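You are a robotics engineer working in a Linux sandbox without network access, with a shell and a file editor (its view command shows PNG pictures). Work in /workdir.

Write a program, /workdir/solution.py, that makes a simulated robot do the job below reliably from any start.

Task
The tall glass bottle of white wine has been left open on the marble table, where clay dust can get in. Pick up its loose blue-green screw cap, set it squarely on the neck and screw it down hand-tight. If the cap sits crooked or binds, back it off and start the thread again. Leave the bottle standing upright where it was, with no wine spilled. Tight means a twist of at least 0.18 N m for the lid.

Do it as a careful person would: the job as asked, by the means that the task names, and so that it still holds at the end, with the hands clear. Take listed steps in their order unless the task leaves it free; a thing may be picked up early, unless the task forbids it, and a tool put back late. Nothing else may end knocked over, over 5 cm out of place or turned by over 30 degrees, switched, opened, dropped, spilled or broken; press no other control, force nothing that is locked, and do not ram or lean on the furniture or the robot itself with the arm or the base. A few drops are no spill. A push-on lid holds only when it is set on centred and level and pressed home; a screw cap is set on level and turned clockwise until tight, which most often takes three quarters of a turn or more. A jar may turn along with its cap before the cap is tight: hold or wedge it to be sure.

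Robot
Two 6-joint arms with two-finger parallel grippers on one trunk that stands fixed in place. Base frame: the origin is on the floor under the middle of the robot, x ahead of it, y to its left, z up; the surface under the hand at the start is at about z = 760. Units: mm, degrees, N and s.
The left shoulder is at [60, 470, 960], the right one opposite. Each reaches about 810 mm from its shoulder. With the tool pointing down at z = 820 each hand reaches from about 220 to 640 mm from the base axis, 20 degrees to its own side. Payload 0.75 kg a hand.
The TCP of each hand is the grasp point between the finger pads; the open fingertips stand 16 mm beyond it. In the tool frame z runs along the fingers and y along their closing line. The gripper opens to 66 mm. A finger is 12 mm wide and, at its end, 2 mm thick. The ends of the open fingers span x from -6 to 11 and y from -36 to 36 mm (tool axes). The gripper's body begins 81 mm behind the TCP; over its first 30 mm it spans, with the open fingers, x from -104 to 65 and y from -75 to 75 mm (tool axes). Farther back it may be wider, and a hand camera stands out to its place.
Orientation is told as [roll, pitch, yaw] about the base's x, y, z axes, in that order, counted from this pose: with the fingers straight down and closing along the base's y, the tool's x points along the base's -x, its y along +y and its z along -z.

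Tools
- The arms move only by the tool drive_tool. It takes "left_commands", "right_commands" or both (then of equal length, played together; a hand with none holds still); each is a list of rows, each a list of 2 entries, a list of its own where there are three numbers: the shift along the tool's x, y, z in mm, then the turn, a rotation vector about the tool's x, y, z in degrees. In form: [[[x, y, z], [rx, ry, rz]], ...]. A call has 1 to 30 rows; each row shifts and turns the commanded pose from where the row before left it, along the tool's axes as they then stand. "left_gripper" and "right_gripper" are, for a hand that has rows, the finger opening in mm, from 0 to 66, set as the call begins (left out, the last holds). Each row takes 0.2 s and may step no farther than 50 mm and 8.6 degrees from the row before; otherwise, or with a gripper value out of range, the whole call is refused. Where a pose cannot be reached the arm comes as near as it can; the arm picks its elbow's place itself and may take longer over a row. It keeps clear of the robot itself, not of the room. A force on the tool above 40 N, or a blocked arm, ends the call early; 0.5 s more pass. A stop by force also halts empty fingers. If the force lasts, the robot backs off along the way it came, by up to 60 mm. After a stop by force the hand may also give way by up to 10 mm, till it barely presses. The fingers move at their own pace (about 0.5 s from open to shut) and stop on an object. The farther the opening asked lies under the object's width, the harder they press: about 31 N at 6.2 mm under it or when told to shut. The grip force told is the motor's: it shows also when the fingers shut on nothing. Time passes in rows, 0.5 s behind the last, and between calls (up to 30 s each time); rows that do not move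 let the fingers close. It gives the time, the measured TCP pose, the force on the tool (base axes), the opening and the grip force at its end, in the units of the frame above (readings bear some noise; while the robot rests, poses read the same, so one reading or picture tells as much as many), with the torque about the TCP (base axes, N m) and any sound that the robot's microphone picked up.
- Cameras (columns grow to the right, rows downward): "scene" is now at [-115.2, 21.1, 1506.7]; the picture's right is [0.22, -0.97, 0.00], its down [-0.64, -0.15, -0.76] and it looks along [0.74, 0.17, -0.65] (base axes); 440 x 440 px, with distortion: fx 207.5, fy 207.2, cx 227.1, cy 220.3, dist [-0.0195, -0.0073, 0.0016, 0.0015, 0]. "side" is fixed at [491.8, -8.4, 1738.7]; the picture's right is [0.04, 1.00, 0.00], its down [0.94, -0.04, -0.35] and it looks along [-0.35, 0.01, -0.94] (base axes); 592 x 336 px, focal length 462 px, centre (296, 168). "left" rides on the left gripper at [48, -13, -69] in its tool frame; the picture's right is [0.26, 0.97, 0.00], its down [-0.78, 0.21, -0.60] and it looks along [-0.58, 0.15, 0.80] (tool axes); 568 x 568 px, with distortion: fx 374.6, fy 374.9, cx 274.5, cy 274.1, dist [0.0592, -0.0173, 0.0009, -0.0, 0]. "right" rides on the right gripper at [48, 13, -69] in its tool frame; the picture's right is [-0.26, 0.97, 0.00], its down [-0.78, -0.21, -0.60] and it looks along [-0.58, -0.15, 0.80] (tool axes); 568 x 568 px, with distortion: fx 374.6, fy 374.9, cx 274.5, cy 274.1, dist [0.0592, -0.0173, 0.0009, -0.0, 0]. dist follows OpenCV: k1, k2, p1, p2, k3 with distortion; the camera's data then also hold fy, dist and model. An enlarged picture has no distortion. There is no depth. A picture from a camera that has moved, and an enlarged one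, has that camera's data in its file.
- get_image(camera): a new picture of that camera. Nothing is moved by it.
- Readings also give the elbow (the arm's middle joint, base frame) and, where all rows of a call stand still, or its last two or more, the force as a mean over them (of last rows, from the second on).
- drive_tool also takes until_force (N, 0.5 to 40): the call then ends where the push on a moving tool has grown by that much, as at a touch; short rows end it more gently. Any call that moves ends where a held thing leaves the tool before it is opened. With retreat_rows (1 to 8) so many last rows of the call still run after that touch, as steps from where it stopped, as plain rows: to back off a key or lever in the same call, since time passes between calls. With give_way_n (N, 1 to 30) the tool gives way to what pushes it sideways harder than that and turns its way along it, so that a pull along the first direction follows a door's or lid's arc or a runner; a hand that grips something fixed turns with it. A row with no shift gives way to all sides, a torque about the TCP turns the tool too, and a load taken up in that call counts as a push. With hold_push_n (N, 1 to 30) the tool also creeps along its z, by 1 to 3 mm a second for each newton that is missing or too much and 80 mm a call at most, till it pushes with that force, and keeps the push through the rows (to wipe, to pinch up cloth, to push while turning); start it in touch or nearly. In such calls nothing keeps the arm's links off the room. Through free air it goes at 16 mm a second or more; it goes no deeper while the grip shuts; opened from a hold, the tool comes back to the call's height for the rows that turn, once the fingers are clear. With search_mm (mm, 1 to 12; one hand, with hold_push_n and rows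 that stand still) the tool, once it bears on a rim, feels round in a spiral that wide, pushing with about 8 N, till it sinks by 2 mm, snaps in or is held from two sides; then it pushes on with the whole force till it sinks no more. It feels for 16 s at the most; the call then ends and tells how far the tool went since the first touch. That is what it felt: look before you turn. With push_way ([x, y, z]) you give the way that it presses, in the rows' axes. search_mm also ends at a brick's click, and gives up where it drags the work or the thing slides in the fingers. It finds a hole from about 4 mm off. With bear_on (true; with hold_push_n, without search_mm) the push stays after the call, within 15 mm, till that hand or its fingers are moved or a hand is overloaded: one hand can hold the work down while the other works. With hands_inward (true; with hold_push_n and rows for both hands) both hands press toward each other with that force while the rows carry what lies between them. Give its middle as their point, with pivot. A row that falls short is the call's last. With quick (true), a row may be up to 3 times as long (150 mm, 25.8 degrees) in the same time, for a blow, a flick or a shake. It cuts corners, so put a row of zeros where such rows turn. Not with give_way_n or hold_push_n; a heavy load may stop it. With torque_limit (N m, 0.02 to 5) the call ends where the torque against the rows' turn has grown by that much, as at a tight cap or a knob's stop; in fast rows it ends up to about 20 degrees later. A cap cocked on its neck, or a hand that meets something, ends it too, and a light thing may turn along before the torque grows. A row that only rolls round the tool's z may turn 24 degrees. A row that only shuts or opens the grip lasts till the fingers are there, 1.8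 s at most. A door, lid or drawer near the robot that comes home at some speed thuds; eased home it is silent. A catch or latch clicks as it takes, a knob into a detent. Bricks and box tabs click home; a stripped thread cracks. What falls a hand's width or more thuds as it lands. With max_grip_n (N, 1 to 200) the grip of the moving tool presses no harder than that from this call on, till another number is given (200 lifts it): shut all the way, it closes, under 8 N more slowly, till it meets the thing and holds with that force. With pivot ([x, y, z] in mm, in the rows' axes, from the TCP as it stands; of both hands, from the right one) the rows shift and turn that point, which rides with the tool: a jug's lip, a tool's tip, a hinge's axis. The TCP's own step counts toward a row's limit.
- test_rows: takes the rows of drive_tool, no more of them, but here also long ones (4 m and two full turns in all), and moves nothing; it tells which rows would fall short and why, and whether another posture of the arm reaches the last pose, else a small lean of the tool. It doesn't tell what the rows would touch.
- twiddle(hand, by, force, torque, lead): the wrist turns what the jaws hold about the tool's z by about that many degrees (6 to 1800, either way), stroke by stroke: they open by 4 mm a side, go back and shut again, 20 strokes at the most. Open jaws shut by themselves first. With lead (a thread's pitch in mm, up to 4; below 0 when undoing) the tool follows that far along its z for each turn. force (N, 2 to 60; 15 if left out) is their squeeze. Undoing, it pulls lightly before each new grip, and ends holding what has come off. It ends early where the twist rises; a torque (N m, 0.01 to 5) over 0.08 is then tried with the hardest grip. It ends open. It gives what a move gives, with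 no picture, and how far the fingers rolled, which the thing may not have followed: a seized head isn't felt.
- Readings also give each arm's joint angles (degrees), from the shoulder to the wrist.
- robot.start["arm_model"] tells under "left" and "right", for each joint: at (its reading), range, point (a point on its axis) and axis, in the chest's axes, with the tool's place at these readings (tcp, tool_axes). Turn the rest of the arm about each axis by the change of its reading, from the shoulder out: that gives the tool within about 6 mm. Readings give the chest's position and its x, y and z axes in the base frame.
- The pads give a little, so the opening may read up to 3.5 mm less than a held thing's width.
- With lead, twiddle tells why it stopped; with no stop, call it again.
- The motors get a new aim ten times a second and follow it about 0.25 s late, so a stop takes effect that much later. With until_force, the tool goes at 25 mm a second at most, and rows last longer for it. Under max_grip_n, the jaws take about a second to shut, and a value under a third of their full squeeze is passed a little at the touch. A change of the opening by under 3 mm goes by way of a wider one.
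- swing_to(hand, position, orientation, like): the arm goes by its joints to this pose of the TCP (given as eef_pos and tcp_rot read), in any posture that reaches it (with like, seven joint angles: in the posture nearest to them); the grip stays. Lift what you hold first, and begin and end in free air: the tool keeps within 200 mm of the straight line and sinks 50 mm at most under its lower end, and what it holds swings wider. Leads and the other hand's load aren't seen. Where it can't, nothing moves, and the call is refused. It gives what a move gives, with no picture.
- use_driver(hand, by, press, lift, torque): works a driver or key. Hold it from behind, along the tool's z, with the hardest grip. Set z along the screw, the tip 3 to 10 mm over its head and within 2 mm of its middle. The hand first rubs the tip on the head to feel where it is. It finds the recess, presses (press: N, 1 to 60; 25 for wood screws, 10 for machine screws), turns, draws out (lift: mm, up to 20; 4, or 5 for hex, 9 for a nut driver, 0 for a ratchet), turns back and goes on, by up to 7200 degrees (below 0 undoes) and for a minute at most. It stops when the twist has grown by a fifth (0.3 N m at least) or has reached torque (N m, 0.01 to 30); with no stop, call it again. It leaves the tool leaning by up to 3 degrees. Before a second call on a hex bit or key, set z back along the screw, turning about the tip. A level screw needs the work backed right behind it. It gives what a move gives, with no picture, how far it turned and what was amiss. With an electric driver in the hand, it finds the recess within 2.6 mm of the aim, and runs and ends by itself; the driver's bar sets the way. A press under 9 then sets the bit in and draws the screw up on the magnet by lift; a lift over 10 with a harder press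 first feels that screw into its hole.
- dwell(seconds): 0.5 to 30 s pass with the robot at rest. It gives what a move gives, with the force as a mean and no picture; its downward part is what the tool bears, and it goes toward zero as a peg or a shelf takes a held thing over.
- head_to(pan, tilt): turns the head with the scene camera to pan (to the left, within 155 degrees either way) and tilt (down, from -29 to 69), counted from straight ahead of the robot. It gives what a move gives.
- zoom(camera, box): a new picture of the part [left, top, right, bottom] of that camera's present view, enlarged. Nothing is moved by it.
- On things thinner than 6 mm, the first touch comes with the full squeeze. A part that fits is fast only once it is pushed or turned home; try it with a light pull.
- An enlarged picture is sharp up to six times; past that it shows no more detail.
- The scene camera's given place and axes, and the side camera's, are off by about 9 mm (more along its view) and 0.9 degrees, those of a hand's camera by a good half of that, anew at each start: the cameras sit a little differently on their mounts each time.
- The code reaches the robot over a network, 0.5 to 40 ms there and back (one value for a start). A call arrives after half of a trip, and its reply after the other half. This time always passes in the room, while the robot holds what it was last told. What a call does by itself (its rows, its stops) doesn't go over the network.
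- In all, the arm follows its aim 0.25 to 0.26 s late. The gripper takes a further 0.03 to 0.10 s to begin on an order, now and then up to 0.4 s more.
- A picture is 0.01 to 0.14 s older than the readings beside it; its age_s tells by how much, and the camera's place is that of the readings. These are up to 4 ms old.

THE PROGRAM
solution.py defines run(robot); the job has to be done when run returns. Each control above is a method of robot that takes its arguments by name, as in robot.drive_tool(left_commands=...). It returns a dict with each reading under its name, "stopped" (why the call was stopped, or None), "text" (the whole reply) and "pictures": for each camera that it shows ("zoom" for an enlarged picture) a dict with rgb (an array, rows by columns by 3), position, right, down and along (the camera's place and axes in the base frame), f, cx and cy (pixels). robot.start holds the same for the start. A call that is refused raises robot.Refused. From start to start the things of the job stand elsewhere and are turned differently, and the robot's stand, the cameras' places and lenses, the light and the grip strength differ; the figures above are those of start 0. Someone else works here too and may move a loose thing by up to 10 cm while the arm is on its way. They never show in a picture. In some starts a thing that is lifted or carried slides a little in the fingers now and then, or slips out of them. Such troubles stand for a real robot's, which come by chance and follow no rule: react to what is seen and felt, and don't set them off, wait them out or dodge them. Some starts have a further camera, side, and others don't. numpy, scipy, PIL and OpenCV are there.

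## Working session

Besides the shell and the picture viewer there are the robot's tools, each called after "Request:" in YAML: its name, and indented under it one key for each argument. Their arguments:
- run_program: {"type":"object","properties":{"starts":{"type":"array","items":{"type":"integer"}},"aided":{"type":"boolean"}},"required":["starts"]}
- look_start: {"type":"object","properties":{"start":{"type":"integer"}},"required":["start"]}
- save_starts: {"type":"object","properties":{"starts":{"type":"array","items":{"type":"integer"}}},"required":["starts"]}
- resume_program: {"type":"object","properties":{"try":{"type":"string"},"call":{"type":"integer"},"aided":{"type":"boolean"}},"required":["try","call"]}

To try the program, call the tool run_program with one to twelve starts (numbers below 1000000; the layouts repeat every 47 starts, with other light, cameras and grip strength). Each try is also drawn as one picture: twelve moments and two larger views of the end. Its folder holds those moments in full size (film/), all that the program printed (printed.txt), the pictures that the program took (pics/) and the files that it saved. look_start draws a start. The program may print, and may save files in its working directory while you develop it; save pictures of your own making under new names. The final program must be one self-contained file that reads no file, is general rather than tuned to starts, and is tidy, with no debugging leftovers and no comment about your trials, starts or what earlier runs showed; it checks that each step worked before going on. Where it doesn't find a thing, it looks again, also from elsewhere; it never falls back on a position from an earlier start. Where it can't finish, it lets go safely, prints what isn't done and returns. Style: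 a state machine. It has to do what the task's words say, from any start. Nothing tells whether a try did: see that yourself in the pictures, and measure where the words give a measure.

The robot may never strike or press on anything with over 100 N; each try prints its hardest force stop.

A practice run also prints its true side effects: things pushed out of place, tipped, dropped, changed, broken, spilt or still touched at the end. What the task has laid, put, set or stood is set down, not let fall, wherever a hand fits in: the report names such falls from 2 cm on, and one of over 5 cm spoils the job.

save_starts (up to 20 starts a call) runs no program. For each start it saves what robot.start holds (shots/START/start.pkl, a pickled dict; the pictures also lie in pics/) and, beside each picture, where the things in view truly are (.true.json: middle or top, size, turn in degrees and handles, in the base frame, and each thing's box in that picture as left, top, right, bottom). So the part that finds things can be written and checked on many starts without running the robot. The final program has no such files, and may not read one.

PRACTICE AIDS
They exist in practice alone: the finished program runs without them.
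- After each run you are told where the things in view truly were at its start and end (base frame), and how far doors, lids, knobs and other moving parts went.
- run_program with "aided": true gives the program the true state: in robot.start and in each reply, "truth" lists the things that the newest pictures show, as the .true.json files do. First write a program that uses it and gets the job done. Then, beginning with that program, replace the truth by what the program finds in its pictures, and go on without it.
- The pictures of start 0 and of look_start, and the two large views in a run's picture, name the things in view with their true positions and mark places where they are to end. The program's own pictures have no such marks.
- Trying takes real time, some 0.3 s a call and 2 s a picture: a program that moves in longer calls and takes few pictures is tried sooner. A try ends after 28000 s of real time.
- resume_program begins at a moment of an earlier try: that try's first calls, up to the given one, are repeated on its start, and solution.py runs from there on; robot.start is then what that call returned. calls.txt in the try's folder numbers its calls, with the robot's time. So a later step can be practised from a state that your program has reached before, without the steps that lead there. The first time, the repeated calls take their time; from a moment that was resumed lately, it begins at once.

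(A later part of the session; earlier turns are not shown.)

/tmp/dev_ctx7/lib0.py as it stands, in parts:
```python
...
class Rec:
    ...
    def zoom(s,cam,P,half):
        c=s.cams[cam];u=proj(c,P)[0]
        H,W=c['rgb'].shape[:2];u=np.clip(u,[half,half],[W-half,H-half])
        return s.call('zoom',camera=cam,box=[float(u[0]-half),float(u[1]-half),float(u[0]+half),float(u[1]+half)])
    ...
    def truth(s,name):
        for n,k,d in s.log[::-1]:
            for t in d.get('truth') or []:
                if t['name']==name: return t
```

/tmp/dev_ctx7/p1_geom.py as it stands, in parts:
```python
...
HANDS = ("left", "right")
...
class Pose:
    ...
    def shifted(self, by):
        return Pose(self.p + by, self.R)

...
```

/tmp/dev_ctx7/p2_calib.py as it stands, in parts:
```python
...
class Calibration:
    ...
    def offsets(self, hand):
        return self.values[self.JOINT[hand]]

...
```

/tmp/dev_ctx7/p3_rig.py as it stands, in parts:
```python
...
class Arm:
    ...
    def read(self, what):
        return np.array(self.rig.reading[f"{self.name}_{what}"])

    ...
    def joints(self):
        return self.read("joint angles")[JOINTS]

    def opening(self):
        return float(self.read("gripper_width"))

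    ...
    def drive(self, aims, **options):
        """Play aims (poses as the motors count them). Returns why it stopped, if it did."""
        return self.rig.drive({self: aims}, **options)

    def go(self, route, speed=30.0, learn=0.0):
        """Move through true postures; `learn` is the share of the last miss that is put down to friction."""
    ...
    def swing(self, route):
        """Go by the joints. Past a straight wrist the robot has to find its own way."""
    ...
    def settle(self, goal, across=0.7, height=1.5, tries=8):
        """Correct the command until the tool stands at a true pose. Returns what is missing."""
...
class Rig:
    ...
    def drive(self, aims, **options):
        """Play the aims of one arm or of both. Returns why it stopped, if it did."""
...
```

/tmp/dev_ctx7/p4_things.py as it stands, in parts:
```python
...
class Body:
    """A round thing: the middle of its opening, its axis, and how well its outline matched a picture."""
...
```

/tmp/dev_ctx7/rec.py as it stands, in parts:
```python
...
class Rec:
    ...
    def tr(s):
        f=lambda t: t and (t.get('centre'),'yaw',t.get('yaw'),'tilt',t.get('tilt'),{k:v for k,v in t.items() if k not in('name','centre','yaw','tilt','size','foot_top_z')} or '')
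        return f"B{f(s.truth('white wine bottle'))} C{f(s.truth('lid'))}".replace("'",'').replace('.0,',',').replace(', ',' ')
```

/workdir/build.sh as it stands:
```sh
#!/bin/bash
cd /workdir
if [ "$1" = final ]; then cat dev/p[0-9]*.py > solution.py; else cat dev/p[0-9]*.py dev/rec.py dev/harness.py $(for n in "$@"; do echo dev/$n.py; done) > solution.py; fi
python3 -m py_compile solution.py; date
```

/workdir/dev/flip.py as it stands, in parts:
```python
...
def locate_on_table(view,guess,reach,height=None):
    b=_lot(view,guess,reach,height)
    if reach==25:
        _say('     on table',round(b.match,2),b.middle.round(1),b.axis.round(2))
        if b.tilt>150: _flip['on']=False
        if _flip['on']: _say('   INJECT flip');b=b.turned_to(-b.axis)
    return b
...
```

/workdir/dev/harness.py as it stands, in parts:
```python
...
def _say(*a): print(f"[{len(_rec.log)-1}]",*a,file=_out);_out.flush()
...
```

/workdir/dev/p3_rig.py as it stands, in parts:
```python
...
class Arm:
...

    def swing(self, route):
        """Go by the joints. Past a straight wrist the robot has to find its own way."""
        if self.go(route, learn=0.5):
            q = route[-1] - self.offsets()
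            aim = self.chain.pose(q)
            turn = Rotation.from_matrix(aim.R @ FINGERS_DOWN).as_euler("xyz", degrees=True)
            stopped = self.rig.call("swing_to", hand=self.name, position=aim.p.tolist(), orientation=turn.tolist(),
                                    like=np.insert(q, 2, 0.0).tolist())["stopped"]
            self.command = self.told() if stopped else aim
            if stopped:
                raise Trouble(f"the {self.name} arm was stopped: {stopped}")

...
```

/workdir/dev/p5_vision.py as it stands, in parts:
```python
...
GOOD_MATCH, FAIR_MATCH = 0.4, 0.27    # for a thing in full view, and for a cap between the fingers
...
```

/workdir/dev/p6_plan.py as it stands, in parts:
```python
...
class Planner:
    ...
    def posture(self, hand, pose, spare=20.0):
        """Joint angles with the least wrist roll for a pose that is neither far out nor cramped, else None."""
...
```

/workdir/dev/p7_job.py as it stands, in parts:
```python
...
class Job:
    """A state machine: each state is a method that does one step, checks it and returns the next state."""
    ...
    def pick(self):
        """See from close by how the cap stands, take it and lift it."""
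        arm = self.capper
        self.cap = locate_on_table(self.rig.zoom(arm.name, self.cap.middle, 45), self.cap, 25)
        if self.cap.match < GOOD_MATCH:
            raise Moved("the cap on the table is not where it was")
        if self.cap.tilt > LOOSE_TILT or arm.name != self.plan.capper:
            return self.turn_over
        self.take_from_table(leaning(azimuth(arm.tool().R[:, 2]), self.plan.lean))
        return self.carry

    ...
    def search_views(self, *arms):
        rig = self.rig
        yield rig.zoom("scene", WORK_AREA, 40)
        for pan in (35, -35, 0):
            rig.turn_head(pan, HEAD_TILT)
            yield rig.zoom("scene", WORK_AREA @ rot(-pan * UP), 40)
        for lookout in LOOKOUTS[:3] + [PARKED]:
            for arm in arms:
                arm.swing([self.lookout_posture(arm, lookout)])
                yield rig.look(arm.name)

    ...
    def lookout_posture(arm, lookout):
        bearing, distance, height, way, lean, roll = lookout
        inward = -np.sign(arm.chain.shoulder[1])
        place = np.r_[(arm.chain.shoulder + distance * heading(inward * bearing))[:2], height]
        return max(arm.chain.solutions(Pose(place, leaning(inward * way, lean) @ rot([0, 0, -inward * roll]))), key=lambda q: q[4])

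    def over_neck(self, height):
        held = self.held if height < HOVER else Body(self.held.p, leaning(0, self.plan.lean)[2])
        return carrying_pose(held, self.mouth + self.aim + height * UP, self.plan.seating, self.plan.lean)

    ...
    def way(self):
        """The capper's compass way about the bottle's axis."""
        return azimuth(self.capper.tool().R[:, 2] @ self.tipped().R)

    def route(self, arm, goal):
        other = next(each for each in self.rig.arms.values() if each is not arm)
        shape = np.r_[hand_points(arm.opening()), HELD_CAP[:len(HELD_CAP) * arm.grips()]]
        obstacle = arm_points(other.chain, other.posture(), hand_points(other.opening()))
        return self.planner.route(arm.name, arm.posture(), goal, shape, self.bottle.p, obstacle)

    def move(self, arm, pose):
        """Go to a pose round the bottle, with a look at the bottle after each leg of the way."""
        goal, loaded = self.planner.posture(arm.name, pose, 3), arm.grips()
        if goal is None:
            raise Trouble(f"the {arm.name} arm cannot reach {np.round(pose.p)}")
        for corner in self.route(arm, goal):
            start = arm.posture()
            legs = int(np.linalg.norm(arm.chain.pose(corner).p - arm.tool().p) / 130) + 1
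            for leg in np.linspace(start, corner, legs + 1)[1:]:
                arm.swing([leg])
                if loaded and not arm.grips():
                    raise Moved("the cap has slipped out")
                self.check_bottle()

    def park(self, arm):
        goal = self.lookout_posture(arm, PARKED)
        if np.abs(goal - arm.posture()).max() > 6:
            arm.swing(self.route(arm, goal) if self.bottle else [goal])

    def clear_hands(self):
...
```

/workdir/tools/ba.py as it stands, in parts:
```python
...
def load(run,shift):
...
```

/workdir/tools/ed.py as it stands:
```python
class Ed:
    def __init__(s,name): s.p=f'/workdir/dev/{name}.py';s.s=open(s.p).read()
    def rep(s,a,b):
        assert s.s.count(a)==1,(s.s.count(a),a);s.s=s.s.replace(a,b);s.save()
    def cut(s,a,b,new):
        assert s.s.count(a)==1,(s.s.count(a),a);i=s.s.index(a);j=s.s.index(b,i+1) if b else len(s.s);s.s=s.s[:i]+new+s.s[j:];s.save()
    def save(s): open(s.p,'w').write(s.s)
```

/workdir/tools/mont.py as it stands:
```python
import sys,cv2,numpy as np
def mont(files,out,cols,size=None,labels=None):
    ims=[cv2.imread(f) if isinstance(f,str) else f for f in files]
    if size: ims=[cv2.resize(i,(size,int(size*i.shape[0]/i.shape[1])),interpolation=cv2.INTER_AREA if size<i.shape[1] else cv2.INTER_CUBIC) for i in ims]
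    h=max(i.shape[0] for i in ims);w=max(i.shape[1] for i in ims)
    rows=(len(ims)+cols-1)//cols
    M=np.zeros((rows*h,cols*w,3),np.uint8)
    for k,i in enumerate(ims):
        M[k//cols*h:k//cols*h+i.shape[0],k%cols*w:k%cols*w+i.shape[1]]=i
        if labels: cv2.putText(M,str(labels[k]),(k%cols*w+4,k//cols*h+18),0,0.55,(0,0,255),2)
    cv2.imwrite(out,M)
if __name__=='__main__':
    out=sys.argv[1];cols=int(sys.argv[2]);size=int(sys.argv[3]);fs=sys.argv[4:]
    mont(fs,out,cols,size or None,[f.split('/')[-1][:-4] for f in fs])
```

```bash
cd /workdir && grep -n "swing(" dev/p*.py && cat > /tmp/e.py <<'E'
exec(open('/workdir/tools/ed.py').read())
e=Ed('p3_rig')
e.rep('''    def swing(self, route):
        """Go by the joints. Past a straight wrist the robot has to find its own way."""
        if self.go(route, learn=0.5):
            q = route[-1] - self.offsets()
''','''    def swing(self, posture):
        """Go by the joints to a true posture. Past a straight wrist the robot has to find its own way."""
        if self.go([posture], learn=0.5):
            q = posture - self.offsets()
''')
e=Ed('p7_job')
e.rep("arm.swing([self.lookout_posture(arm, lookout)])","arm.swing(self.lookout_posture(arm, lookout))")
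e.rep("arm.swing([leg])","arm.swing(leg)")
e.rep('''            arm.swing(self.route(arm, goal) if self.bottle else [goal])
''','''            for corner in self.route(arm, goal) if self.bottle else [goal]:
                arm.swing(corner)
''')
E
python3 /tmp/e.py; grep -n "self.go(\|arm.go(" dev/p*.py
cat > tools/t8.py <<'E'
import pickle,glob
for f in sorted(glob.glob('/workdir/runs/03*/log.pkl')+glob.glob('/workdir/runs/02[6-9]*/log.pkl')):
    L=pickle.load(open(f,'rb'));st=None;out=[]
    for k,(n,a,d) in enumerate(L):
        if n=='swing_to' or (n=='drive_tool' and 'out of reach' in d.get('text','')): out.append((k,st,n[:5],'REF' if 'refused' in d else ''))
        st=a.get('before',st)
    if out: print(f.split('/')[-2],out)
E
python3 tools/t8.py
```

```text
dev/p3_rig.py:112:    def swing(self, route):
dev/p7_job.py:299:                arm.swing([self.lookout_posture(arm, lookout)])
dev/p7_job.py:438:                arm.swing([leg])
dev/p7_job.py:446:            arm.swing(self.route(arm, goal) if self.bottle else [goal])
dev/p3_rig.py:114:        if self.go([posture], learn=0.5):
dev/p3_rig.py:130:        self.go(route, 1.6 * speed + 8, learn)
dev/p3_rig.py:140:        self.go([q + step * free], 8.0, learn)
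dev/p7_job.py:563:            arm.go(arm.postures([self.at_cap(way)]), 8)
dev/p7_job.py:573:        arm.go(arm.postures([self.at_cap(now + turn) for turn in np.linspace(0, wrap(way - now), 9)[1:]]), learn=0.5)
dev/p7_job.py:592:        arm.go(arm.postures([self.at_cap(each).shifted(shift) for each in (halfway, way)]))
026_start121 [(117, 'recover', 'drive', ''), (118, 'recover', 'swing', '')]
026_start125 [(57, 'watch', 'drive', ''), (58, 'watch', 'swing', '')]
026_start128 [(62, 'watch', 'drive', ''), (63, 'watch', 'swing', '')]
029_start133 [(46, 'carry', 'drive', ''), (47, 'carry', 'swing', '')]
029_start137 [(58, 'watch', 'drive', ''), (59, 'watch', 'swing', '')]
031_start143 [(57, 'watch', 'drive', ''), (58, 'watch', 'swing', '')]
032_start150 [(112, 'carry', 'drive', ''), (113, 'carry', 'swing', '')]
034_start143 [(140, 'turn_over', 'drive', ''), (141, 'turn_over', 'swing', ''), (291, 'carry', 'drive', ''), (292, 'carry', 'swing', '')]
034_start150 [(60, 'turn_over', 'drive', ''), (61, 'turn_over', 'drive', ''), (62, 'turn_over', 'drive', ''), (63, 'turn_over', 'drive', ''), (170, 'turn_over', 'drive', ''), (171, 'turn_over', 'drive', ''), (176, 'recover', 'drive', ''), (228, 'recover', 'drive', ''), (229, 'recover', 'swing', '')]
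034_start151 [(36, 'turn_over', 'drive', ''), (37, 'turn_over', 'swing', '')]
035_start147 [(233, 'carry', 'drive', ''), (234, 'carry', 'swing', '')]
035_start152 [(103, 'carry', 'drive', ''), (104, 'carry', 'drive', ''), (109, 'carry', 'drive', ''), (110, 'carry', 'drive', ''), (111, 'carry', 'swing', '')]
```

```bash
cd /workdir && cat > tools/t9.py <<'E'
exec(open('/workdir/tools/off.py').read())
for f in sorted(glob.glob('/workdir/runs/03[1-5]*/log.pkl')+glob.glob('/workdir/runs/02[6-9]*/log.pkl')):
    L=pickle.load(open(f,'rb'));st=None;out=[];prev={h:np.array(L[0][2][h+'_joint angles']) for h in HANDS} if 'left_joint angles' in L[0][2] else None
    if prev is None: continue
    for k,(n,a,d) in enumerate(L):
        for h in HANDS:
            if h+'_joint angles' in d:
                q=np.array(d[h+'_joint angles'])
                if abs(q[4]-prev[h][4])>75 and st not in('survey',) : out.append((k,st,n[:5],h[0],prev[h][4:].round().tolist(),q[4:].round().tolist()))
                prev[h]=q
        st=a.get('before',st)
    out=[o for o in out if o[1] not in('finish','inspect','screw','run_down','hold')]
    if out: print(f.split('/')[-2],*out,sep='\n    ')
E
python3 tools/t9.py | head -70
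```

```text
026_start121
    (324, 'recover', 'drive', 'l', [-73.0, 20.0, 96.0], [9.0, 54.0, 10.0])
026_start146
    (362, 'give_up', 'drive', 'l', [126.0, -62.0, -39.0], [7.0, 55.0, 11.0])
028_start146
    (145, 'recover', 'drive', 'l', [128.0, -62.0, -40.0], [7.0, 55.0, 11.0])
028_start99
    (163, 'give_up', 'drive', 'l', [129.0, -64.0, -42.0], [7.0, 55.0, 10.0])
033_start142
    (80, 'turn_over', 'drive', 'r', [-85.0, -21.0, 59.0], [4.0, 57.0, 11.0])
    (91, 'turn_over', 'drive', 'r', [-84.0, -21.0, 59.0], [4.0, 56.0, 11.0])
    (102, 'turn_over', 'drive', 'r', [-85.0, -21.0, 59.0], [4.0, 56.0, 12.0])
    (113, 'turn_over', 'drive', 'r', [-84.0, -21.0, 59.0], [4.0, 56.0, 11.0])
    (124, 'turn_over', 'drive', 'r', [-85.0, -21.0, 59.0], [4.0, 56.0, 11.0])
    (135, 'turn_over', 'drive', 'r', [-86.0, -22.0, 60.0], [4.0, 56.0, 11.0])
    (146, 'turn_over', 'drive', 'r', [-85.0, -22.0, 59.0], [4.0, 56.0, 11.0])
033_start143
    (52, 'turn_over', 'drive', 'r', [39.0, 56.0, 87.0], [-57.0, 49.0, 95.0])
    (71, 'recover', 'drive', 'r', [-73.0, 41.0, 115.0], [4.0, 56.0, 11.0])
    (82, 'turn_over', 'drive', 'r', [-94.0, -20.0, 70.0], [4.0, 56.0, 11.0])
033_start147
    (40, 'turn_over', 'drive', 'l', [96.0, -20.0, -78.0], [6.0, 56.0, 9.0])
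    (62, 'turn_over', 'drive', 'r', [-28.0, 88.0, -66.0], [61.0, 37.0, -85.0])
    (97, 'turn_over', 'drive', 'l', [94.0, -20.0, -75.0], [6.0, 56.0, 8.0])
    (112, 'turn_over', 'drive', 'r', [50.0, 36.0, 101.0], [-46.0, 57.0, 100.0])
    (190, 'carry', 'drive', 'l', [-85.0, 21.0, 104.0], [7.0, 56.0, 7.0])
033_start148
    (40, 'turn_over', 'drive', 'l', [97.0, -22.0, -76.0], [8.0, 54.0, 9.0])
    (81, 'recover', 'drive', 'l', [-97.0, 12.0, 110.0], [-0.0, 51.0, 17.0])
    (100, 'turn_over', 'drive', 'l', [101.0, -21.0, -79.0], [8.0, 54.0, 9.0])
    (157, 'turn_over', 'drive', 'l', [101.0, -22.0, -80.0], [7.0, 54.0, 10.0])
    (217, 'turn_over', 'drive', 'l', [100.0, -22.0, -79.0], [8.0, 54.0, 9.0])
    (309, 'carry', 'drive', 'l', [-79.0, 20.0, 99.0], [8.0, 54.0, 9.0])
034_start142
    (69, 'recover', 'drive', 'r', [-112.0, -47.0, 47.0], [5.0, 56.0, 11.0])
    (119, 'recover', 'drive', 'l', [112.0, -46.0, -48.0], [6.0, 58.0, 11.0])
034_start143
    (52, 'turn_over', 'drive', 'r', [19.0, 16.0, 153.0], [-103.0, -38.0, 66.0])
    (71, 'recover', 'drive', 'r', [-108.0, -44.0, 50.0], [4.0, 56.0, 12.0])
    (156, 'turn_over', 'drive', 'r', [-4.0, 116.0, -1.0], [-110.0, -41.0, 59.0])
    (170, 'recover', 'drive', 'r', [-111.0, -44.0, 53.0], [3.0, 56.0, 12.0])
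    (185, 'turn_over', 'drive', 'l', [-78.0, 21.0, 99.0], [8.0, 55.0, 10.0])
034_start150
    (100, 'turn_over', 'drive', 'l', [42.0, 70.0, 72.0], [124.0, -54.0, -58.0])
    (118, 'recover', 'drive', 'l', [121.0, -52.0, -57.0], [12.0, 56.0, 8.0])
    (142, 'turn_over', 'drive', 'r', [-72.0, 25.0, 90.0], [6.0, 58.0, 9.0])
    (211, 'turn_over', 'drive', 'l', [25.0, 78.0, 77.0], [120.0, -48.0, -62.0])
034_start151
    (101, 'turn_over', 'drive', 'r', [-108.0, -49.0, 47.0], [-28.0, 74.0, -60.0])
    (219, 'recover', 'drive', 'r', [120.0, -49.0, -53.0], [12.0, 56.0, 9.0])
035_start147
    (73, 'turn_over', 'drive', 'l', [94.0, -20.0, -75.0], [6.0, 56.0, 8.0])
035_start148
    (102, 'recover', 'drive', 'r', [-108.0, -42.0, 51.0], [6.0, 58.0, 12.0])
    (222, 'carry', 'drive', 'l', [-93.0, 21.0, 117.0], [8.0, 55.0, 9.0])
```

```bash
cd /workdir && cat > dev/moved.py <<'E'

_mv={'done':False}
def _inject(name,mode,what,by):
    f=getattr(Job,name)
    def g(self):
        m=_MODES.get(round(self.robot.truth('white wine bottle')['centre'][1]))
        if m==mode and not _mv['done']:
            _mv['done']=True;_say('   INJECT',name,what,by)
            if what=='cap': self.cap=Body(self.cap.p+by,self.cap.axis)
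            else:
                self.bottle=Body(self.bottle.p+by)
                if self.mouth is not None: self.mouth=self.mouth+by
                if self.neck is not None: self.neck=Body(self.neck.p+by)
        return f(self)
    g.__name__=name;setattr(Job,name,g)
_MODES={4:0,55:1,67:2,191:3,165:4,91:5}
_inject('approach',0,'cap',np.array([-40,-80,0.]))
_inject('approach',1,'cap',np.array([-25,-20,0.]))
_inject('approach',2,'bottle',np.array([40,70,0.]))
_inject('carry',3,'bottle',np.array([40,-70,0.]))
_inject('watch',4,'bottle',np.array([-20,-30,0.]))
_inject('align',5,'bottle',np.array([-30,-30,0.]))
E
./build.sh moved
```

```text
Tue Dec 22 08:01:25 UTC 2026
```

Request:
run_program:
  starts: [142,143,145,147,148,149]
  aided: true

```text
start 142: the program ran to its end; ended at 210 s after 222 calls; force stops 0; side effects: none; picture: runs/036_start142/film.png
truly, at the start (base frame, mm): white wine bottle middle [395.0, 4.0, 908.0], turned -171.0 degrees; small spray bottle trigger middle [543.0, 548.0, 940.0], turned to -0.0 degrees (shut 0.0, open 20.0); small spray bottle middle [549.0, 519.0, 872.0], turned -80.0 degrees; lid middle [370.0, -70.0, 772.0], turned 180.0 degrees; stirring stick middle [579.0, -80.0, 853.0], turned -177.0 degrees; glaze brush middle [571.0, -70.0, 854.0], turned -174.0 degrees
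truly, at the end (base frame, mm): white wine bottle middle [395.0, 2.0, 908.0], turned -175.0 degrees; lid middle [395.0, 2.0, 1048.0], turned -61.0 degrees; small spray bottle trigger middle [543.0, 548.0, 940.0], turned to -0.0 degrees (shut 0.0, open 20.0); small spray bottle middle [549.0, 519.0, 872.0], turned -80.0 degrees; banding wheel top middle [610.0, -290.0, 817.0], turned to 0.0 degrees (shut 0.0, open 360.0); round paintbrush middle [666.0, 332.0, 847.0], turned -148.0 degrees; filbert paintbrush middle [682.0, 345.0, 858.0], turned -141.0 degrees; small round sponge middle [560.0, 360.0, 774.0]; stirring stick middle [579.0, -80.0, 853.0], turned -177.0 degrees; liner paintbrush middle [699.0, 338.0, 850.0], turned -132.0 degrees; bisque tile middle [550.0, 220.0, 764.0], turned -176.0 degrees; flat paintbrush middle [691.0, 339.0, 830.0], turned -144.0 degrees; flat paintbrush middle [705.0, 325.0, 845.0], turned -169.0 degrees; glaze jar lid middle [580.0, 70.0, 844.0], turned -90.0 degrees; banding wheel middle [610.0, -290.0, 781.0], turned 180.0 degrees; glaze brush middle [571.0, -70.0, 854.0], turned -174.0 degrees
truly, parts that move: small spray bottle trigger turns from 0 (shut) to 20 (open) degrees: -0 at the start, -0 to -0 on the way, -0 at the end; banding wheel top turns from 0 (shut) to 360 (open) degrees: 0 at the start, 0 to 0 on the way, 0 at the end
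done: the cap is screwed down tight and the bottle stands upright

start 143: the program ran to its end; ended at 203 s after 213 calls; force stops 0; side effects: none; picture: runs/036_start143/film.png
truly, at the start (base frame, mm): white wine bottle middle [408.0, 55.0, 908.0], turned 3.0 degrees; lid middle [370.0, -20.0, 772.0], turned 180.0 degrees; glaze jar lid middle [580.0, 120.0, 844.0], turned -90.0 degrees; stirring stick middle [579.0, -30.0, 853.0], turned -177.0 degrees; glaze brush middle [571.0, -20.0, 854.0], turned -174.0 degrees
truly, at the end (base frame, mm): white wine bottle middle [409.0, 55.0, 908.0], turned 0.0 degrees; lid middle [409.0, 55.0, 1048.0], turned -78.0 degrees; small spray bottle trigger middle [543.0, 598.0, 940.0], turned to -0.0 degrees (shut 0.0, open 20.0); banding wheel top middle [610.0, -240.0, 817.0], turned to 0.0 degrees (shut 0.0, open 360.0); round paintbrush middle [666.0, 382.0, 847.0], turned -148.0 degrees; glaze jar lid middle [580.0, 120.0, 844.0], turned -90.0 degrees; filbert paintbrush middle [682.0, 395.0, 858.0], turned -141.0 degrees; bisque tile middle [550.0, 270.0, 764.0], turned -176.0 degrees; small spray bottle middle [549.0, 569.0, 872.0], turned -80.0 degrees; small round sponge middle [560.0, 410.0, 774.0]; liner paintbrush middle [699.0, 388.0, 850.0], turned -132.0 degrees; mop paintbrush middle [700.0, 328.0, 829.0], turned -162.0 degrees; banding wheel middle [610.0, -240.0, 781.0], turned 180.0 degrees; flat paintbrush middle [691.0, 389.0, 830.0], turned -144.0 degrees; flat paintbrush middle [705.0, 375.0, 845.0], turned -169.0 degrees; unfired clay bowl middle [620.0, -450.0, 787.0], turned 180.0 degrees
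truly, parts that move: small spray bottle trigger turns from 0 (shut) to 20 (open) degrees: -0 at the start, -0 to -0 on the way, -0 at the end; banding wheel top turns from 0 (shut) to 360 (open) degrees: 0 at the start, 0 to 0 on the way, 0 at the end
done: the cap is screwed down tight and the bottle stands upright

start 145: the program ran to its end; ended at 232 s after 250 calls; force stops 0; side effects: none; picture: runs/036_start145/film.png
truly, at the start (base frame, mm): white wine bottle middle [402.0, 67.0, 908.0], turned 128.0 degrees; lid middle [370.0, -120.0, 772.0], turned 180.0 degrees; stirring stick middle [579.0, -130.0, 853.0], turned -177.0 degrees; glaze brush middle [571.0, -120.0, 854.0], turned -174.0 degrees; glaze jar lid middle [580.0, 20.0, 844.0], turned -90.0 degrees
truly, at the end (base frame, mm): white wine bottle middle [402.0, 66.0, 908.0], turned 126.0 degrees; lid middle [402.0, 66.0, 1047.0], turned -72.0 degrees; small spray bottle trigger middle [543.0, 498.0, 940.0], turned to -0.0 degrees (shut 0.0, open 20.0); small spray bottle middle [549.0, 469.0, 872.0], turned -80.0 degrees; banding wheel top middle [610.0, -340.0, 817.0], turned to 0.0 degrees (shut 0.0, open 360.0); stirring stick middle [579.0, -130.0, 853.0], turned -177.0 degrees; round paintbrush middle [666.0, 282.0, 847.0], turned -148.0 degrees; filbert paintbrush middle [682.0, 295.0, 858.0], turned -141.0 degrees; glaze brush middle [571.0, -120.0, 854.0], turned -174.0 degrees; small round sponge middle [560.0, 310.0, 774.0]; liner paintbrush middle [699.0, 288.0, 850.0], turned -132.0 degrees; banding wheel middle [610.0, -340.0, 781.0], turned 180.0 degrees; flat paintbrush middle [691.0, 289.0, 830.0], turned -144.0 degrees; flat paintbrush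 middle [705.0, 275.0, 845.0], turned -169.0 degrees; bisque tile middle [550.0, 170.0, 764.0], turned -176.0 degrees; brush beaker middle [600.0, -120.0, 808.0], turned 180.0 degrees
truly, parts that move: small spray bottle trigger turns from 0 (shut) to 20 (open) degrees: -0 at the start, -0 to -0 on the way, -0 at the end; banding wheel top turns from 0 (shut) to 360 (open) degrees: 0 at the start, 0 to 0 on the way, 0 at the end
approach: the bottle has been moved
done: the cap is screwed down tight and the bottle stands upright

start 147: the program ran to its end; ended at 224 s after 228 calls; force stops 0; side effects: none; picture: runs/036_start147/film.png
truly, at the start (base frame, mm): white wine bottle middle [388.0, 191.0, 908.0], turned -158.0 degrees; unfired clay tile middle [450.0, -535.0, 765.0], turned 174.0 degrees; calliper leg middle [329.0, -647.0, 766.0], turned to 0.0 degrees (shut 0.0, open 60.0); calliper wing nut middle [255.0, -670.0, 774.0], turned to 0.0 degrees (shut 0.0, open 180.0); glaze jar lid middle [580.0, 120.0, 844.0], turned -90.0 degrees
truly, at the end (base frame, mm): white wine bottle middle [387.0, 190.0, 908.0], turned -159.0 degrees; lid middle [387.0, 190.0, 1047.0], turned -133.0 degrees; small spray bottle trigger middle [543.0, 599.0, 940.0], turned to -0.0 degrees (shut 0.0, open 20.0); banding wheel top middle [610.0, -240.0, 817.0], turned to 0.0 degrees (shut 0.0, open 360.0); round paintbrush middle [666.0, 382.0, 847.0], turned -148.0 degrees; glaze jar lid middle [580.0, 120.0, 844.0], turned -90.0 degrees; filbert paintbrush middle [681.0, 396.0, 858.0], turned -141.0 degrees; small spray bottle middle [548.0, 569.0, 872.0], turned -80.0 degrees; bisque tile middle [550.0, 270.0, 764.0], turned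 -176.0 degrees; small round sponge middle [560.0, 410.0, 774.0]; liner paintbrush middle [699.0, 389.0, 850.0], turned -132.0 degrees; mop paintbrush middle [700.0, 329.0, 829.0], turned -162.0 degrees; flat paintbrush middle [691.0, 389.0, 830.0], turned -144.0 degrees; flat paintbrush middle [705.0, 375.0, 845.0], turned -169.0 degrees; banding wheel middle [610.0, -240.0, 781.0], turned 180.0 degrees; detail paintbrush middle [714.0, 341.0, 849.0], turned -125.0 degrees
truly, parts that move: calliper leg turns from 0 (shut) to 60 (open) degrees: 0 at the start, 0 to 0 on the way, 0 at the end; calliper wing nut turns from 0 (shut) to 180 (open) degrees: 0 at the start, 0 to 0 on the way, 0 at the end; banding wheel top turns from 0 (shut) to 360 (open) degrees: 0 at the start, 0 to 0 on the way, 0 at the end; small spray bottle trigger turns from 0 (shut) to 20 (open) degrees: -0 at the start, -0 to -0 on the way, -0 at the end
carry: the bottle has been moved
done: the cap is screwed down tight and the bottle stands upright

start 148: the program ran to its end; ended at 231 s after 236 calls; force stops 0; side effects: none; picture: runs/036_start148/film.png
truly, at the start (base frame, mm): white wine bottle middle [391.0, 165.0, 908.0], turned -20.0 degrees; unfired clay tile middle [450.0, -535.0, 765.0], turned 174.0 degrees; glaze jar lid middle [580.0, 120.0, 844.0], turned -90.0 degrees; calliper leg middle [329.0, -647.0, 766.0], turned to 0.0 degrees (shut 0.0, open 60.0); calliper wing nut middle [255.0, -670.0, 774.0], turned to 0.0 degrees (shut 0.0, open 180.0); lid middle [370.0, -20.0, 772.0], turned -180.0 degrees
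truly, at the end (base frame, mm): white wine bottle middle [392.0, 164.0, 908.0], turned -23.0 degrees; lid middle [392.0, 164.0, 1047.0], turned -129.0 degrees; small spray bottle trigger middle [543.0, 599.0, 940.0], turned to -0.0 degrees (shut 0.0, open 20.0); round paintbrush middle [666.0, 382.0, 847.0], turned -148.0 degrees; glaze jar lid middle [580.0, 120.0, 844.0], turned -90.0 degrees; banding wheel top middle [610.0, -240.0, 817.0], turned to 0.0 degrees (shut 0.0, open 360.0); filbert paintbrush middle [681.0, 396.0, 858.0], turned -141.0 degrees; bisque tile middle [550.0, 270.0, 764.0], turned -176.0 degrees; small round sponge middle [560.0, 410.0, 774.0]; small spray bottle middle [548.0, 569.0, 872.0], turned -80.0 degrees; liner paintbrush middle [699.0, 389.0, 850.0], turned -132.0 degrees; mop paintbrush middle [700.0, 329.0, 829.0], turned -162.0 degrees; flat paintbrush middle [705.0, 375.0, 845.0], turned -169.0 degrees; flat paintbrush middle [691.0, 389.0, 830.0], turned -144.0 degrees; detail paintbrush middle [714.0, 341.0, 849.0], turned -125.0 degrees; flat paintbrush middle [709.0, 334.0, 834.0], turned -163.0 degrees
truly, parts that move: calliper leg turns from 0 (shut) to 60 (open) degrees: 0 at the start, 0 to 0 on the way, 0 at the end; calliper wing nut turns from 0 (shut) to 180 (open) degrees: 0 at the start, 0 to 0 on the way, 0 at the end; small spray bottle trigger turns from 0 (shut) to 20 (open) degrees: -0 at the start, -0 to -0 on the way, -0 at the end; banding wheel top turns from 0 (shut) to 360 (open) degrees: 0 at the start, 0 to 0 on the way, 0 at the end
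watch: the bottle has been moved
done: the cap is screwed down tight and the bottle stands upright

start 149: the program ran to its end; ended at 257 s after 281 calls; force stops 0; side effects: none; picture: runs/036_start149/film.png
truly, at the start (base frame, mm): white wine bottle middle [393.0, 91.0, 908.0], turned -106.0 degrees; lid middle [370.0, -120.0, 772.0], turned 180.0 degrees; stirring stick middle [579.0, -130.0, 853.0], turned -177.0 degrees; glaze brush middle [571.0, -120.0, 854.0], turned -174.0 degrees
truly, at the end (base frame, mm): white wine bottle middle [391.0, 89.0, 908.0], turned -109.0 degrees; lid middle [391.0, 89.0, 1047.0], turned -73.0 degrees; small spray bottle middle [549.0, 469.0, 872.0], turned -80.0 degrees; round paintbrush middle [666.0, 282.0, 847.0], turned -148.0 degrees; filbert paintbrush middle [682.0, 295.0, 858.0], turned -141.0 degrees; stirring stick middle [579.0, -130.0, 853.0], turned -177.0 degrees; banding wheel top middle [610.0, -340.0, 817.0], turned to 0.0 degrees (shut 0.0, open 360.0); small round sponge middle [560.0, 310.0, 774.0]; glaze brush middle [571.0, -120.0, 854.0], turned -174.0 degrees; liner paintbrush middle [699.0, 288.0, 850.0], turned -132.0 degrees; flat paintbrush middle [691.0, 289.0, 830.0], turned -144.0 degrees; flat paintbrush middle [705.0, 275.0, 845.0], turned -169.0 degrees; bisque tile middle [550.0, 170.0, 764.0], turned -176.0 degrees; mop paintbrush middle [700.0, 228.0, 829.0], turned -162.0 degrees; round paintbrush middle [705.0, 270.0, 834.0], turned -117.0 degrees; detail paintbrush middle [715.0, 241.0, 849.0], turned -125.0 degrees
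truly, parts that move: small spray bottle trigger turns from 0 (shut) to 20 (open) degrees: -0 at the start, -0 to -0 on the way, -0 at the end; banding wheel top turns from 0 (shut) to 360 (open) degrees: 0 at the start, 0 to 0 on the way, 0 at the end
align: the neck is not where it was
the cap did not go down on the neck
done: the cap is screwed down tight and the bottle stands upright
```

```bash
cd /workdir && for s in 142 143; do grep -v "s BOTTLE" runs/036_start$s/diag.txt | sed 's/B(\[[^)]*)//' | cut -c1-150 | sed -n 3,16p; done; echo; grep -v "s BOTTLE" runs/036_start149/diag.txt | sed 's/B(\[[^)]*)//' | cut -c1-170 | sed -n '14,75p'
```

```text
[25] FIND t=17  C([370 -70 772.0] yaw 180 tilt 0 )
[28]      s CAP_ON_TABLE 0.77 [379.6 -71.8 755.9] d [ 3.6 -0.2 -4.1] tilt 0.8
[28]    INJECT approach cap [-40. -80.   0.]
[28] APPROACH t=17  C([370 -70 772.0] yaw 180 tilt 0 )
[28]    PLAN right 45 [84. 34.] [-54.  90.   0.] 63 seat 79
[34] PICK t=25  C([370 -70 772.0] yaw 180 tilt 0 )
[35]      r CAP_ON_TABLE 0.68 [376.8 -70.4 759.8] d [37.3 81.3  3.9] tilt 0.2
[36]      r CAP_ON_TABLE 0.64 [376.6 -70.8 759.9] d [-0.2 -0.3  0.1] tilt 0.2
[39]      r CAP_ON_TABLE 0.59 [376.3 -70.8 760.2] d [-0.2 -0.   0.3] tilt 0.4
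[44] CARRY t=36  C([331 -115 842.0] yaw 180 tilt 1 )
[45]      r anycap 0.63 [ 336.8 -114.7  830. ] d [-1.7  3.   1.4] tilt 1.6
[45]    PLAN right 45 [84. 34.] [-54.  90.   0.] 63 seat 79
[55] WATCH t=45  C([391 2 1109.0] yaw -150 tilt 4 )
[62]      l NECK 0.57 [ 398.5    2.9 1056.5] d [ 1.2  0.8 -2.4] tilt 0.2
[25] FIND t=16  C([370 -20 772.0] yaw 180 tilt 0 )
[28]      s CAP_ON_TABLE 0.77 [376.1 -16.7 753.7] d [ 4.7 -0.2 -6.3] tilt 0.9
[28]    INJECT approach cap [-25. -20.   0.]
[28] APPROACH t=16  C([370 -20 772.0] yaw 180 tilt 0 )
[28]    PLAN right 45 [81. 31.] [-65.  90.   0.] 56 seat 66
[34] PICK t=25  C([370 -20 772.0] yaw 180 tilt 0 )
[35]      r CAP_ON_TABLE 0.66 [367.6 -17.4 760.9] d [16.7 19.3  7.3] tilt 0.2
[36]      r CAP_ON_TABLE 0.64 [367.6 -17.4 761. ] d [ 0.  -0.1  0. ] tilt 0.2
[38]      r CAP_ON_TABLE 0.60 [367.7 -17.2 761.1] d [0.  0.2 0.1] tilt 0.6
[47] CARRY t=38  C([339 -68 844.0] yaw 179 tilt 0 )
[48]      r anycap 0.57 [336.9 -65.5 832.2] d [0.1 0.7 0.4] tilt 2.1
[48]    PLAN right 45 [81. 31.] [-65.  90.   0.] 56 seat 66
[58] WATCH t=47  C([413 54 1106.0] yaw -168 tilt 2 )
[63]      l NECK 0.52 [ 413.9   59.7 1052.7] d [ 3.5  1.2 -1.5] tilt 0.9

[53] WATCH t=42  C([398 90 1101.0] yaw -160 tilt 4 )
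[58]      l NECK 0.63 [ 381.    87.6 1058. ] d [-14.7   5.2   1.9] tilt 0.1
[58]    INJECT align bottle [-30. -30.   0.]
[58] ALIGN t=47  C([398 90 1102.0] yaw -160 tilt 4 )
[59]      r CAP 0.61 [ 396.    82.3 1094.9] d [-0.3 -1.  -0.4] tilt 1.9
[60]      l CAP 0.69 [ 386.1   87.4 1090. ] d [-2.6  2.5 -5.8] tilt 5.1
[60]      l NECK 0.08 [ 351.4   62.8 1063.4] d [0.4 5.2 5.4] tilt 0.1
[60]   !! measure_carried Moved('the neck is not where it was')
[60]   !! align Moved('the neck is not where it was')
[60] RECOVER t=47  C([398 90 1102.0] yaw -160 tilt 4 )
[64] CARRY t=56  C([416 -311 1119.0] yaw 146 tilt 16 )
[65]      r anycap 0.67 [ 406.9 -314.  1108.9] d [-0.  -1.8 -1.1] tilt 15.6
[65]    PLAN right 45 [84. 34.] [-64.  90.   0.] 53 seat 69
[73] WATCH t=64  C([393 90 1101.0] yaw -160 tilt 7 )
[78]      l NECK 0.60 [ 380.2   87.7 1057.9] d [-15.7   5.3   1.9] tilt 0.1
[78] ALIGN t=68  C([393 92 1102.0] yaw -160 tilt 7 )
[79]      r CAP 0.61 [ 391.2   83.2 1095.3] d [-2.4 -0.5 -1.7] tilt 5.5
[80]      l CAP 0.78 [ 381.5   87.1 1091.6] d [-1.9  1.2 -4.7] tilt 10.0
[80]      l NECK 0.62 [ 382.2   87.7 1058.1] d [2.1 0.  0.3] tilt 0.5
[80]      second view changes [ 0.1 -0.2  0.1]
[80]    measure_carried [-0.63 -0.77 33.58] [0.04 0.12 0.99]  C([393 92 1102.0] yaw -160 tilt 7 )
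[90]      r CAP 0.64 [ 392.6   84.7 1086.7] d [-0.3 -0.1  0.3] tilt 2.5
[91]      l CAP 0.79 [ 383.9   89.3 1083.4] d [1.1 0.7 0.4] tilt 1.5
[91]      l NECK 0.64 [ 382.6   87.7 1058. ] d [ 0.5 -0.2  0. ] tilt 0.4
[91]      second view changes [ 0.1 -0.1  0.1]
[91]    measure_carried [ 1.4   1.42 25.48] [-0.   -0.02  1.  ]  C([395 92 1094.0] yaw -160 tilt 1 )
[98]      r CAP 0.59 [ 391.7   83.2 1067.4] d [ 0.3 -0.6 -0.1] tilt 1.1
[99]      l CAP 0.55 [ 382.5   88.1 1064.9] d [-0.5  0.3  0.8] tilt 0.3
[99]      l NECK 0.63 [ 382.    88.6 1058.2] d [-0.6  0.7  0.2] tilt 1.5
[99]      second view changes [-0.2  0.4 -0.4]
[99]    measure_carried [ 0.26 -0.06  6.35] [0. 0. 1.]  C([393 91 1075.0] yaw -160 tilt 0 )
[99] SEAT t=83  C([393 91 1075.0] yaw -160 tilt 0 )
[106]      l CAP_ON_NECK 0.66 [ 382.6   89.6 1058.1] d [0.4 1.5 9.9] tilt 1.3
[106]    measure_on_neck -0.8 1.29  C([393 92 1068.0] yaw -160 tilt 1 )
[106]    aim [ 0.1  0.  -0. ] misses [[1.4, 1.2, -0.0]]
[106] LIFT_OFF t=88  C([393 92 1068.0] yaw -160 tilt 1 )
[107] ALIGN t=90  C([396 93 1080.0] yaw -161 tilt 1 )
[108]      r CAP 0.64 [ 394.5   85.5 1073. ] d [0.  0.1 0. ] tilt 3.0
[109]      l CAP 0.61 [ 385.3   90.5 1070.5] d [-0.   0.1  0. ] tilt 1.9
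[109]      l NECK 0.66 [ 382.2   88.5 1058.3] d [-0.   0.3 -0.3] tilt 1.4
[109]      second view changes [-0.1  0.3 -0.2]
[109]    measure_carried [ 2.93  2.28 12.03] [-0.01 -0.01  1.  ]  C([396 93 1081.0] yaw -161 tilt 1 )
[118]      r CAP 0.61 [ 389.8   83.3 1069.2] d [-0.4 -0.1 -0.3] tilt 1.9
[119]      l CAP 0.61 [ 380.5   89.2 1066.6] d [-0.1  1.  -0.1] tilt 3.2
[119]      l NECK 0.65 [ 382.3   88.5 1058.3] d [-0.   0.3 -0.2] tilt 1.5
[119]      second view changes [ 0.8 -1.5  1.2]
[119]    measure_carried [-1.01 -0.74  9.48] [ 0.01 -0.01  1.  ]  C([391 91 1077.0] yaw -160 tilt 0 )
[128]      r CAP 0.61 [ 393.1   83.7 1068.6] d [-0.1  0.2  0.4] tilt 1.7
[129]      l CAP 0.57 [ 384.5   88.5 1066.1] d [ 0.7 -1.1  0.1] tilt 0.8
[129]      l NECK 0.65 [ 382.4   88.4 1058.3] d [ 0.9 -1.6  1.2] tilt 1.4
[129]      second view changes [-0.5  0.9 -0.7]
[129]    measure_carried [1.65 0.95 7.13] [-0.01 -0.    1.  ]  C([395 91 1076.0] yaw -160 tilt 1 )
[137]      r CAP 0.60 [ 391.7   81.8 1068.4] d [ 0.2 -0.2 -0.2] tilt 1.0
[138]      l CAP 0.54 [ 382.1   88.  1064.6] d [-1.   1.3 -1.3] tilt 3.6
[138]      l NECK 0.64 [ 382.3   88.5 1058.2] d [-0.6  0.9 -0.7] tilt 1.4
[138]      second view changes [ 0.4 -0.7  0.6]
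[138]    measure_carried [ 0.24 -1.28  6.99] [0.01 0.01 1.  ]  C([393 90 1076.0] yaw -160 tilt 1 )
[147]      r CAP 0.60 [ 393.2   82.  1067.2] d [ 0.2  0.4 -0.1] tilt 1.8
[148]      l CAP 0.57 [ 384.2   86.9 1064.4] d [ 0.7 -1.2  1.1] tilt 0.2
[148]      l NECK 0.63 [ 382.3   88.5 1058.2] d [ 0.4 -0.7  0.6] tilt 1.4
[148]      second view changes [-0.2  0.4 -0.3]
[148]    measure_carried [ 1.68 -1.12  5.92] [-0.01  0.    1.  ]  C([395 90 1074.0] yaw -160 tilt 1 )
```

```bash
cd /workdir && cat > /tmp/e.py <<'E'
exec(open('/workdir/tools/ed.py').read())
e=Ed('p7_job')
e.rep('''        self.cap = locate_on_table(self.rig.zoom(arm.name, self.cap.middle, 45), self.cap, 25)
        if self.cap.match < GOOD_MATCH:
''','''        guess, self.cap = self.cap, locate_on_table(self.rig.zoom(arm.name, self.cap.middle, 45), self.cap, 25)
        if self.cap.match < GOOD_MATCH or np.linalg.norm(self.cap.middle - guess.middle) > 40:
''')
E
python3 /tmp/e.py
cat > dev/cock.py <<'E'

_ck={'done':False};_seat=Job.seat
def seat(self):
    if not _ck['done']:
        _ck['done']=True;arm=self.capper
        by={4:(0,0),55:(3,0),67:(0,4),191:(-4,3),165:(6,0),91:(0,-7)}[round(self.robot.truth('white wine bottle')['centre'][1])]
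        arm.settle(self.over_neck(8).shifted(np.r_[by,0]),0.7,2);_say('   INJECT drop',by,_rec.tr())
        arm.drive([arm.command]*3,**{f'{arm.name}_gripper':46});arm.drive([arm.command]*8,**{f'{arm.name}_gripper':0});_say('   after',arm.opening(),_rec.tr())
    return _seat(self)
Job.seat=seat
MOST_VISITS=7
E
./build.sh cock
```

```text
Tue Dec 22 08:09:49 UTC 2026
```

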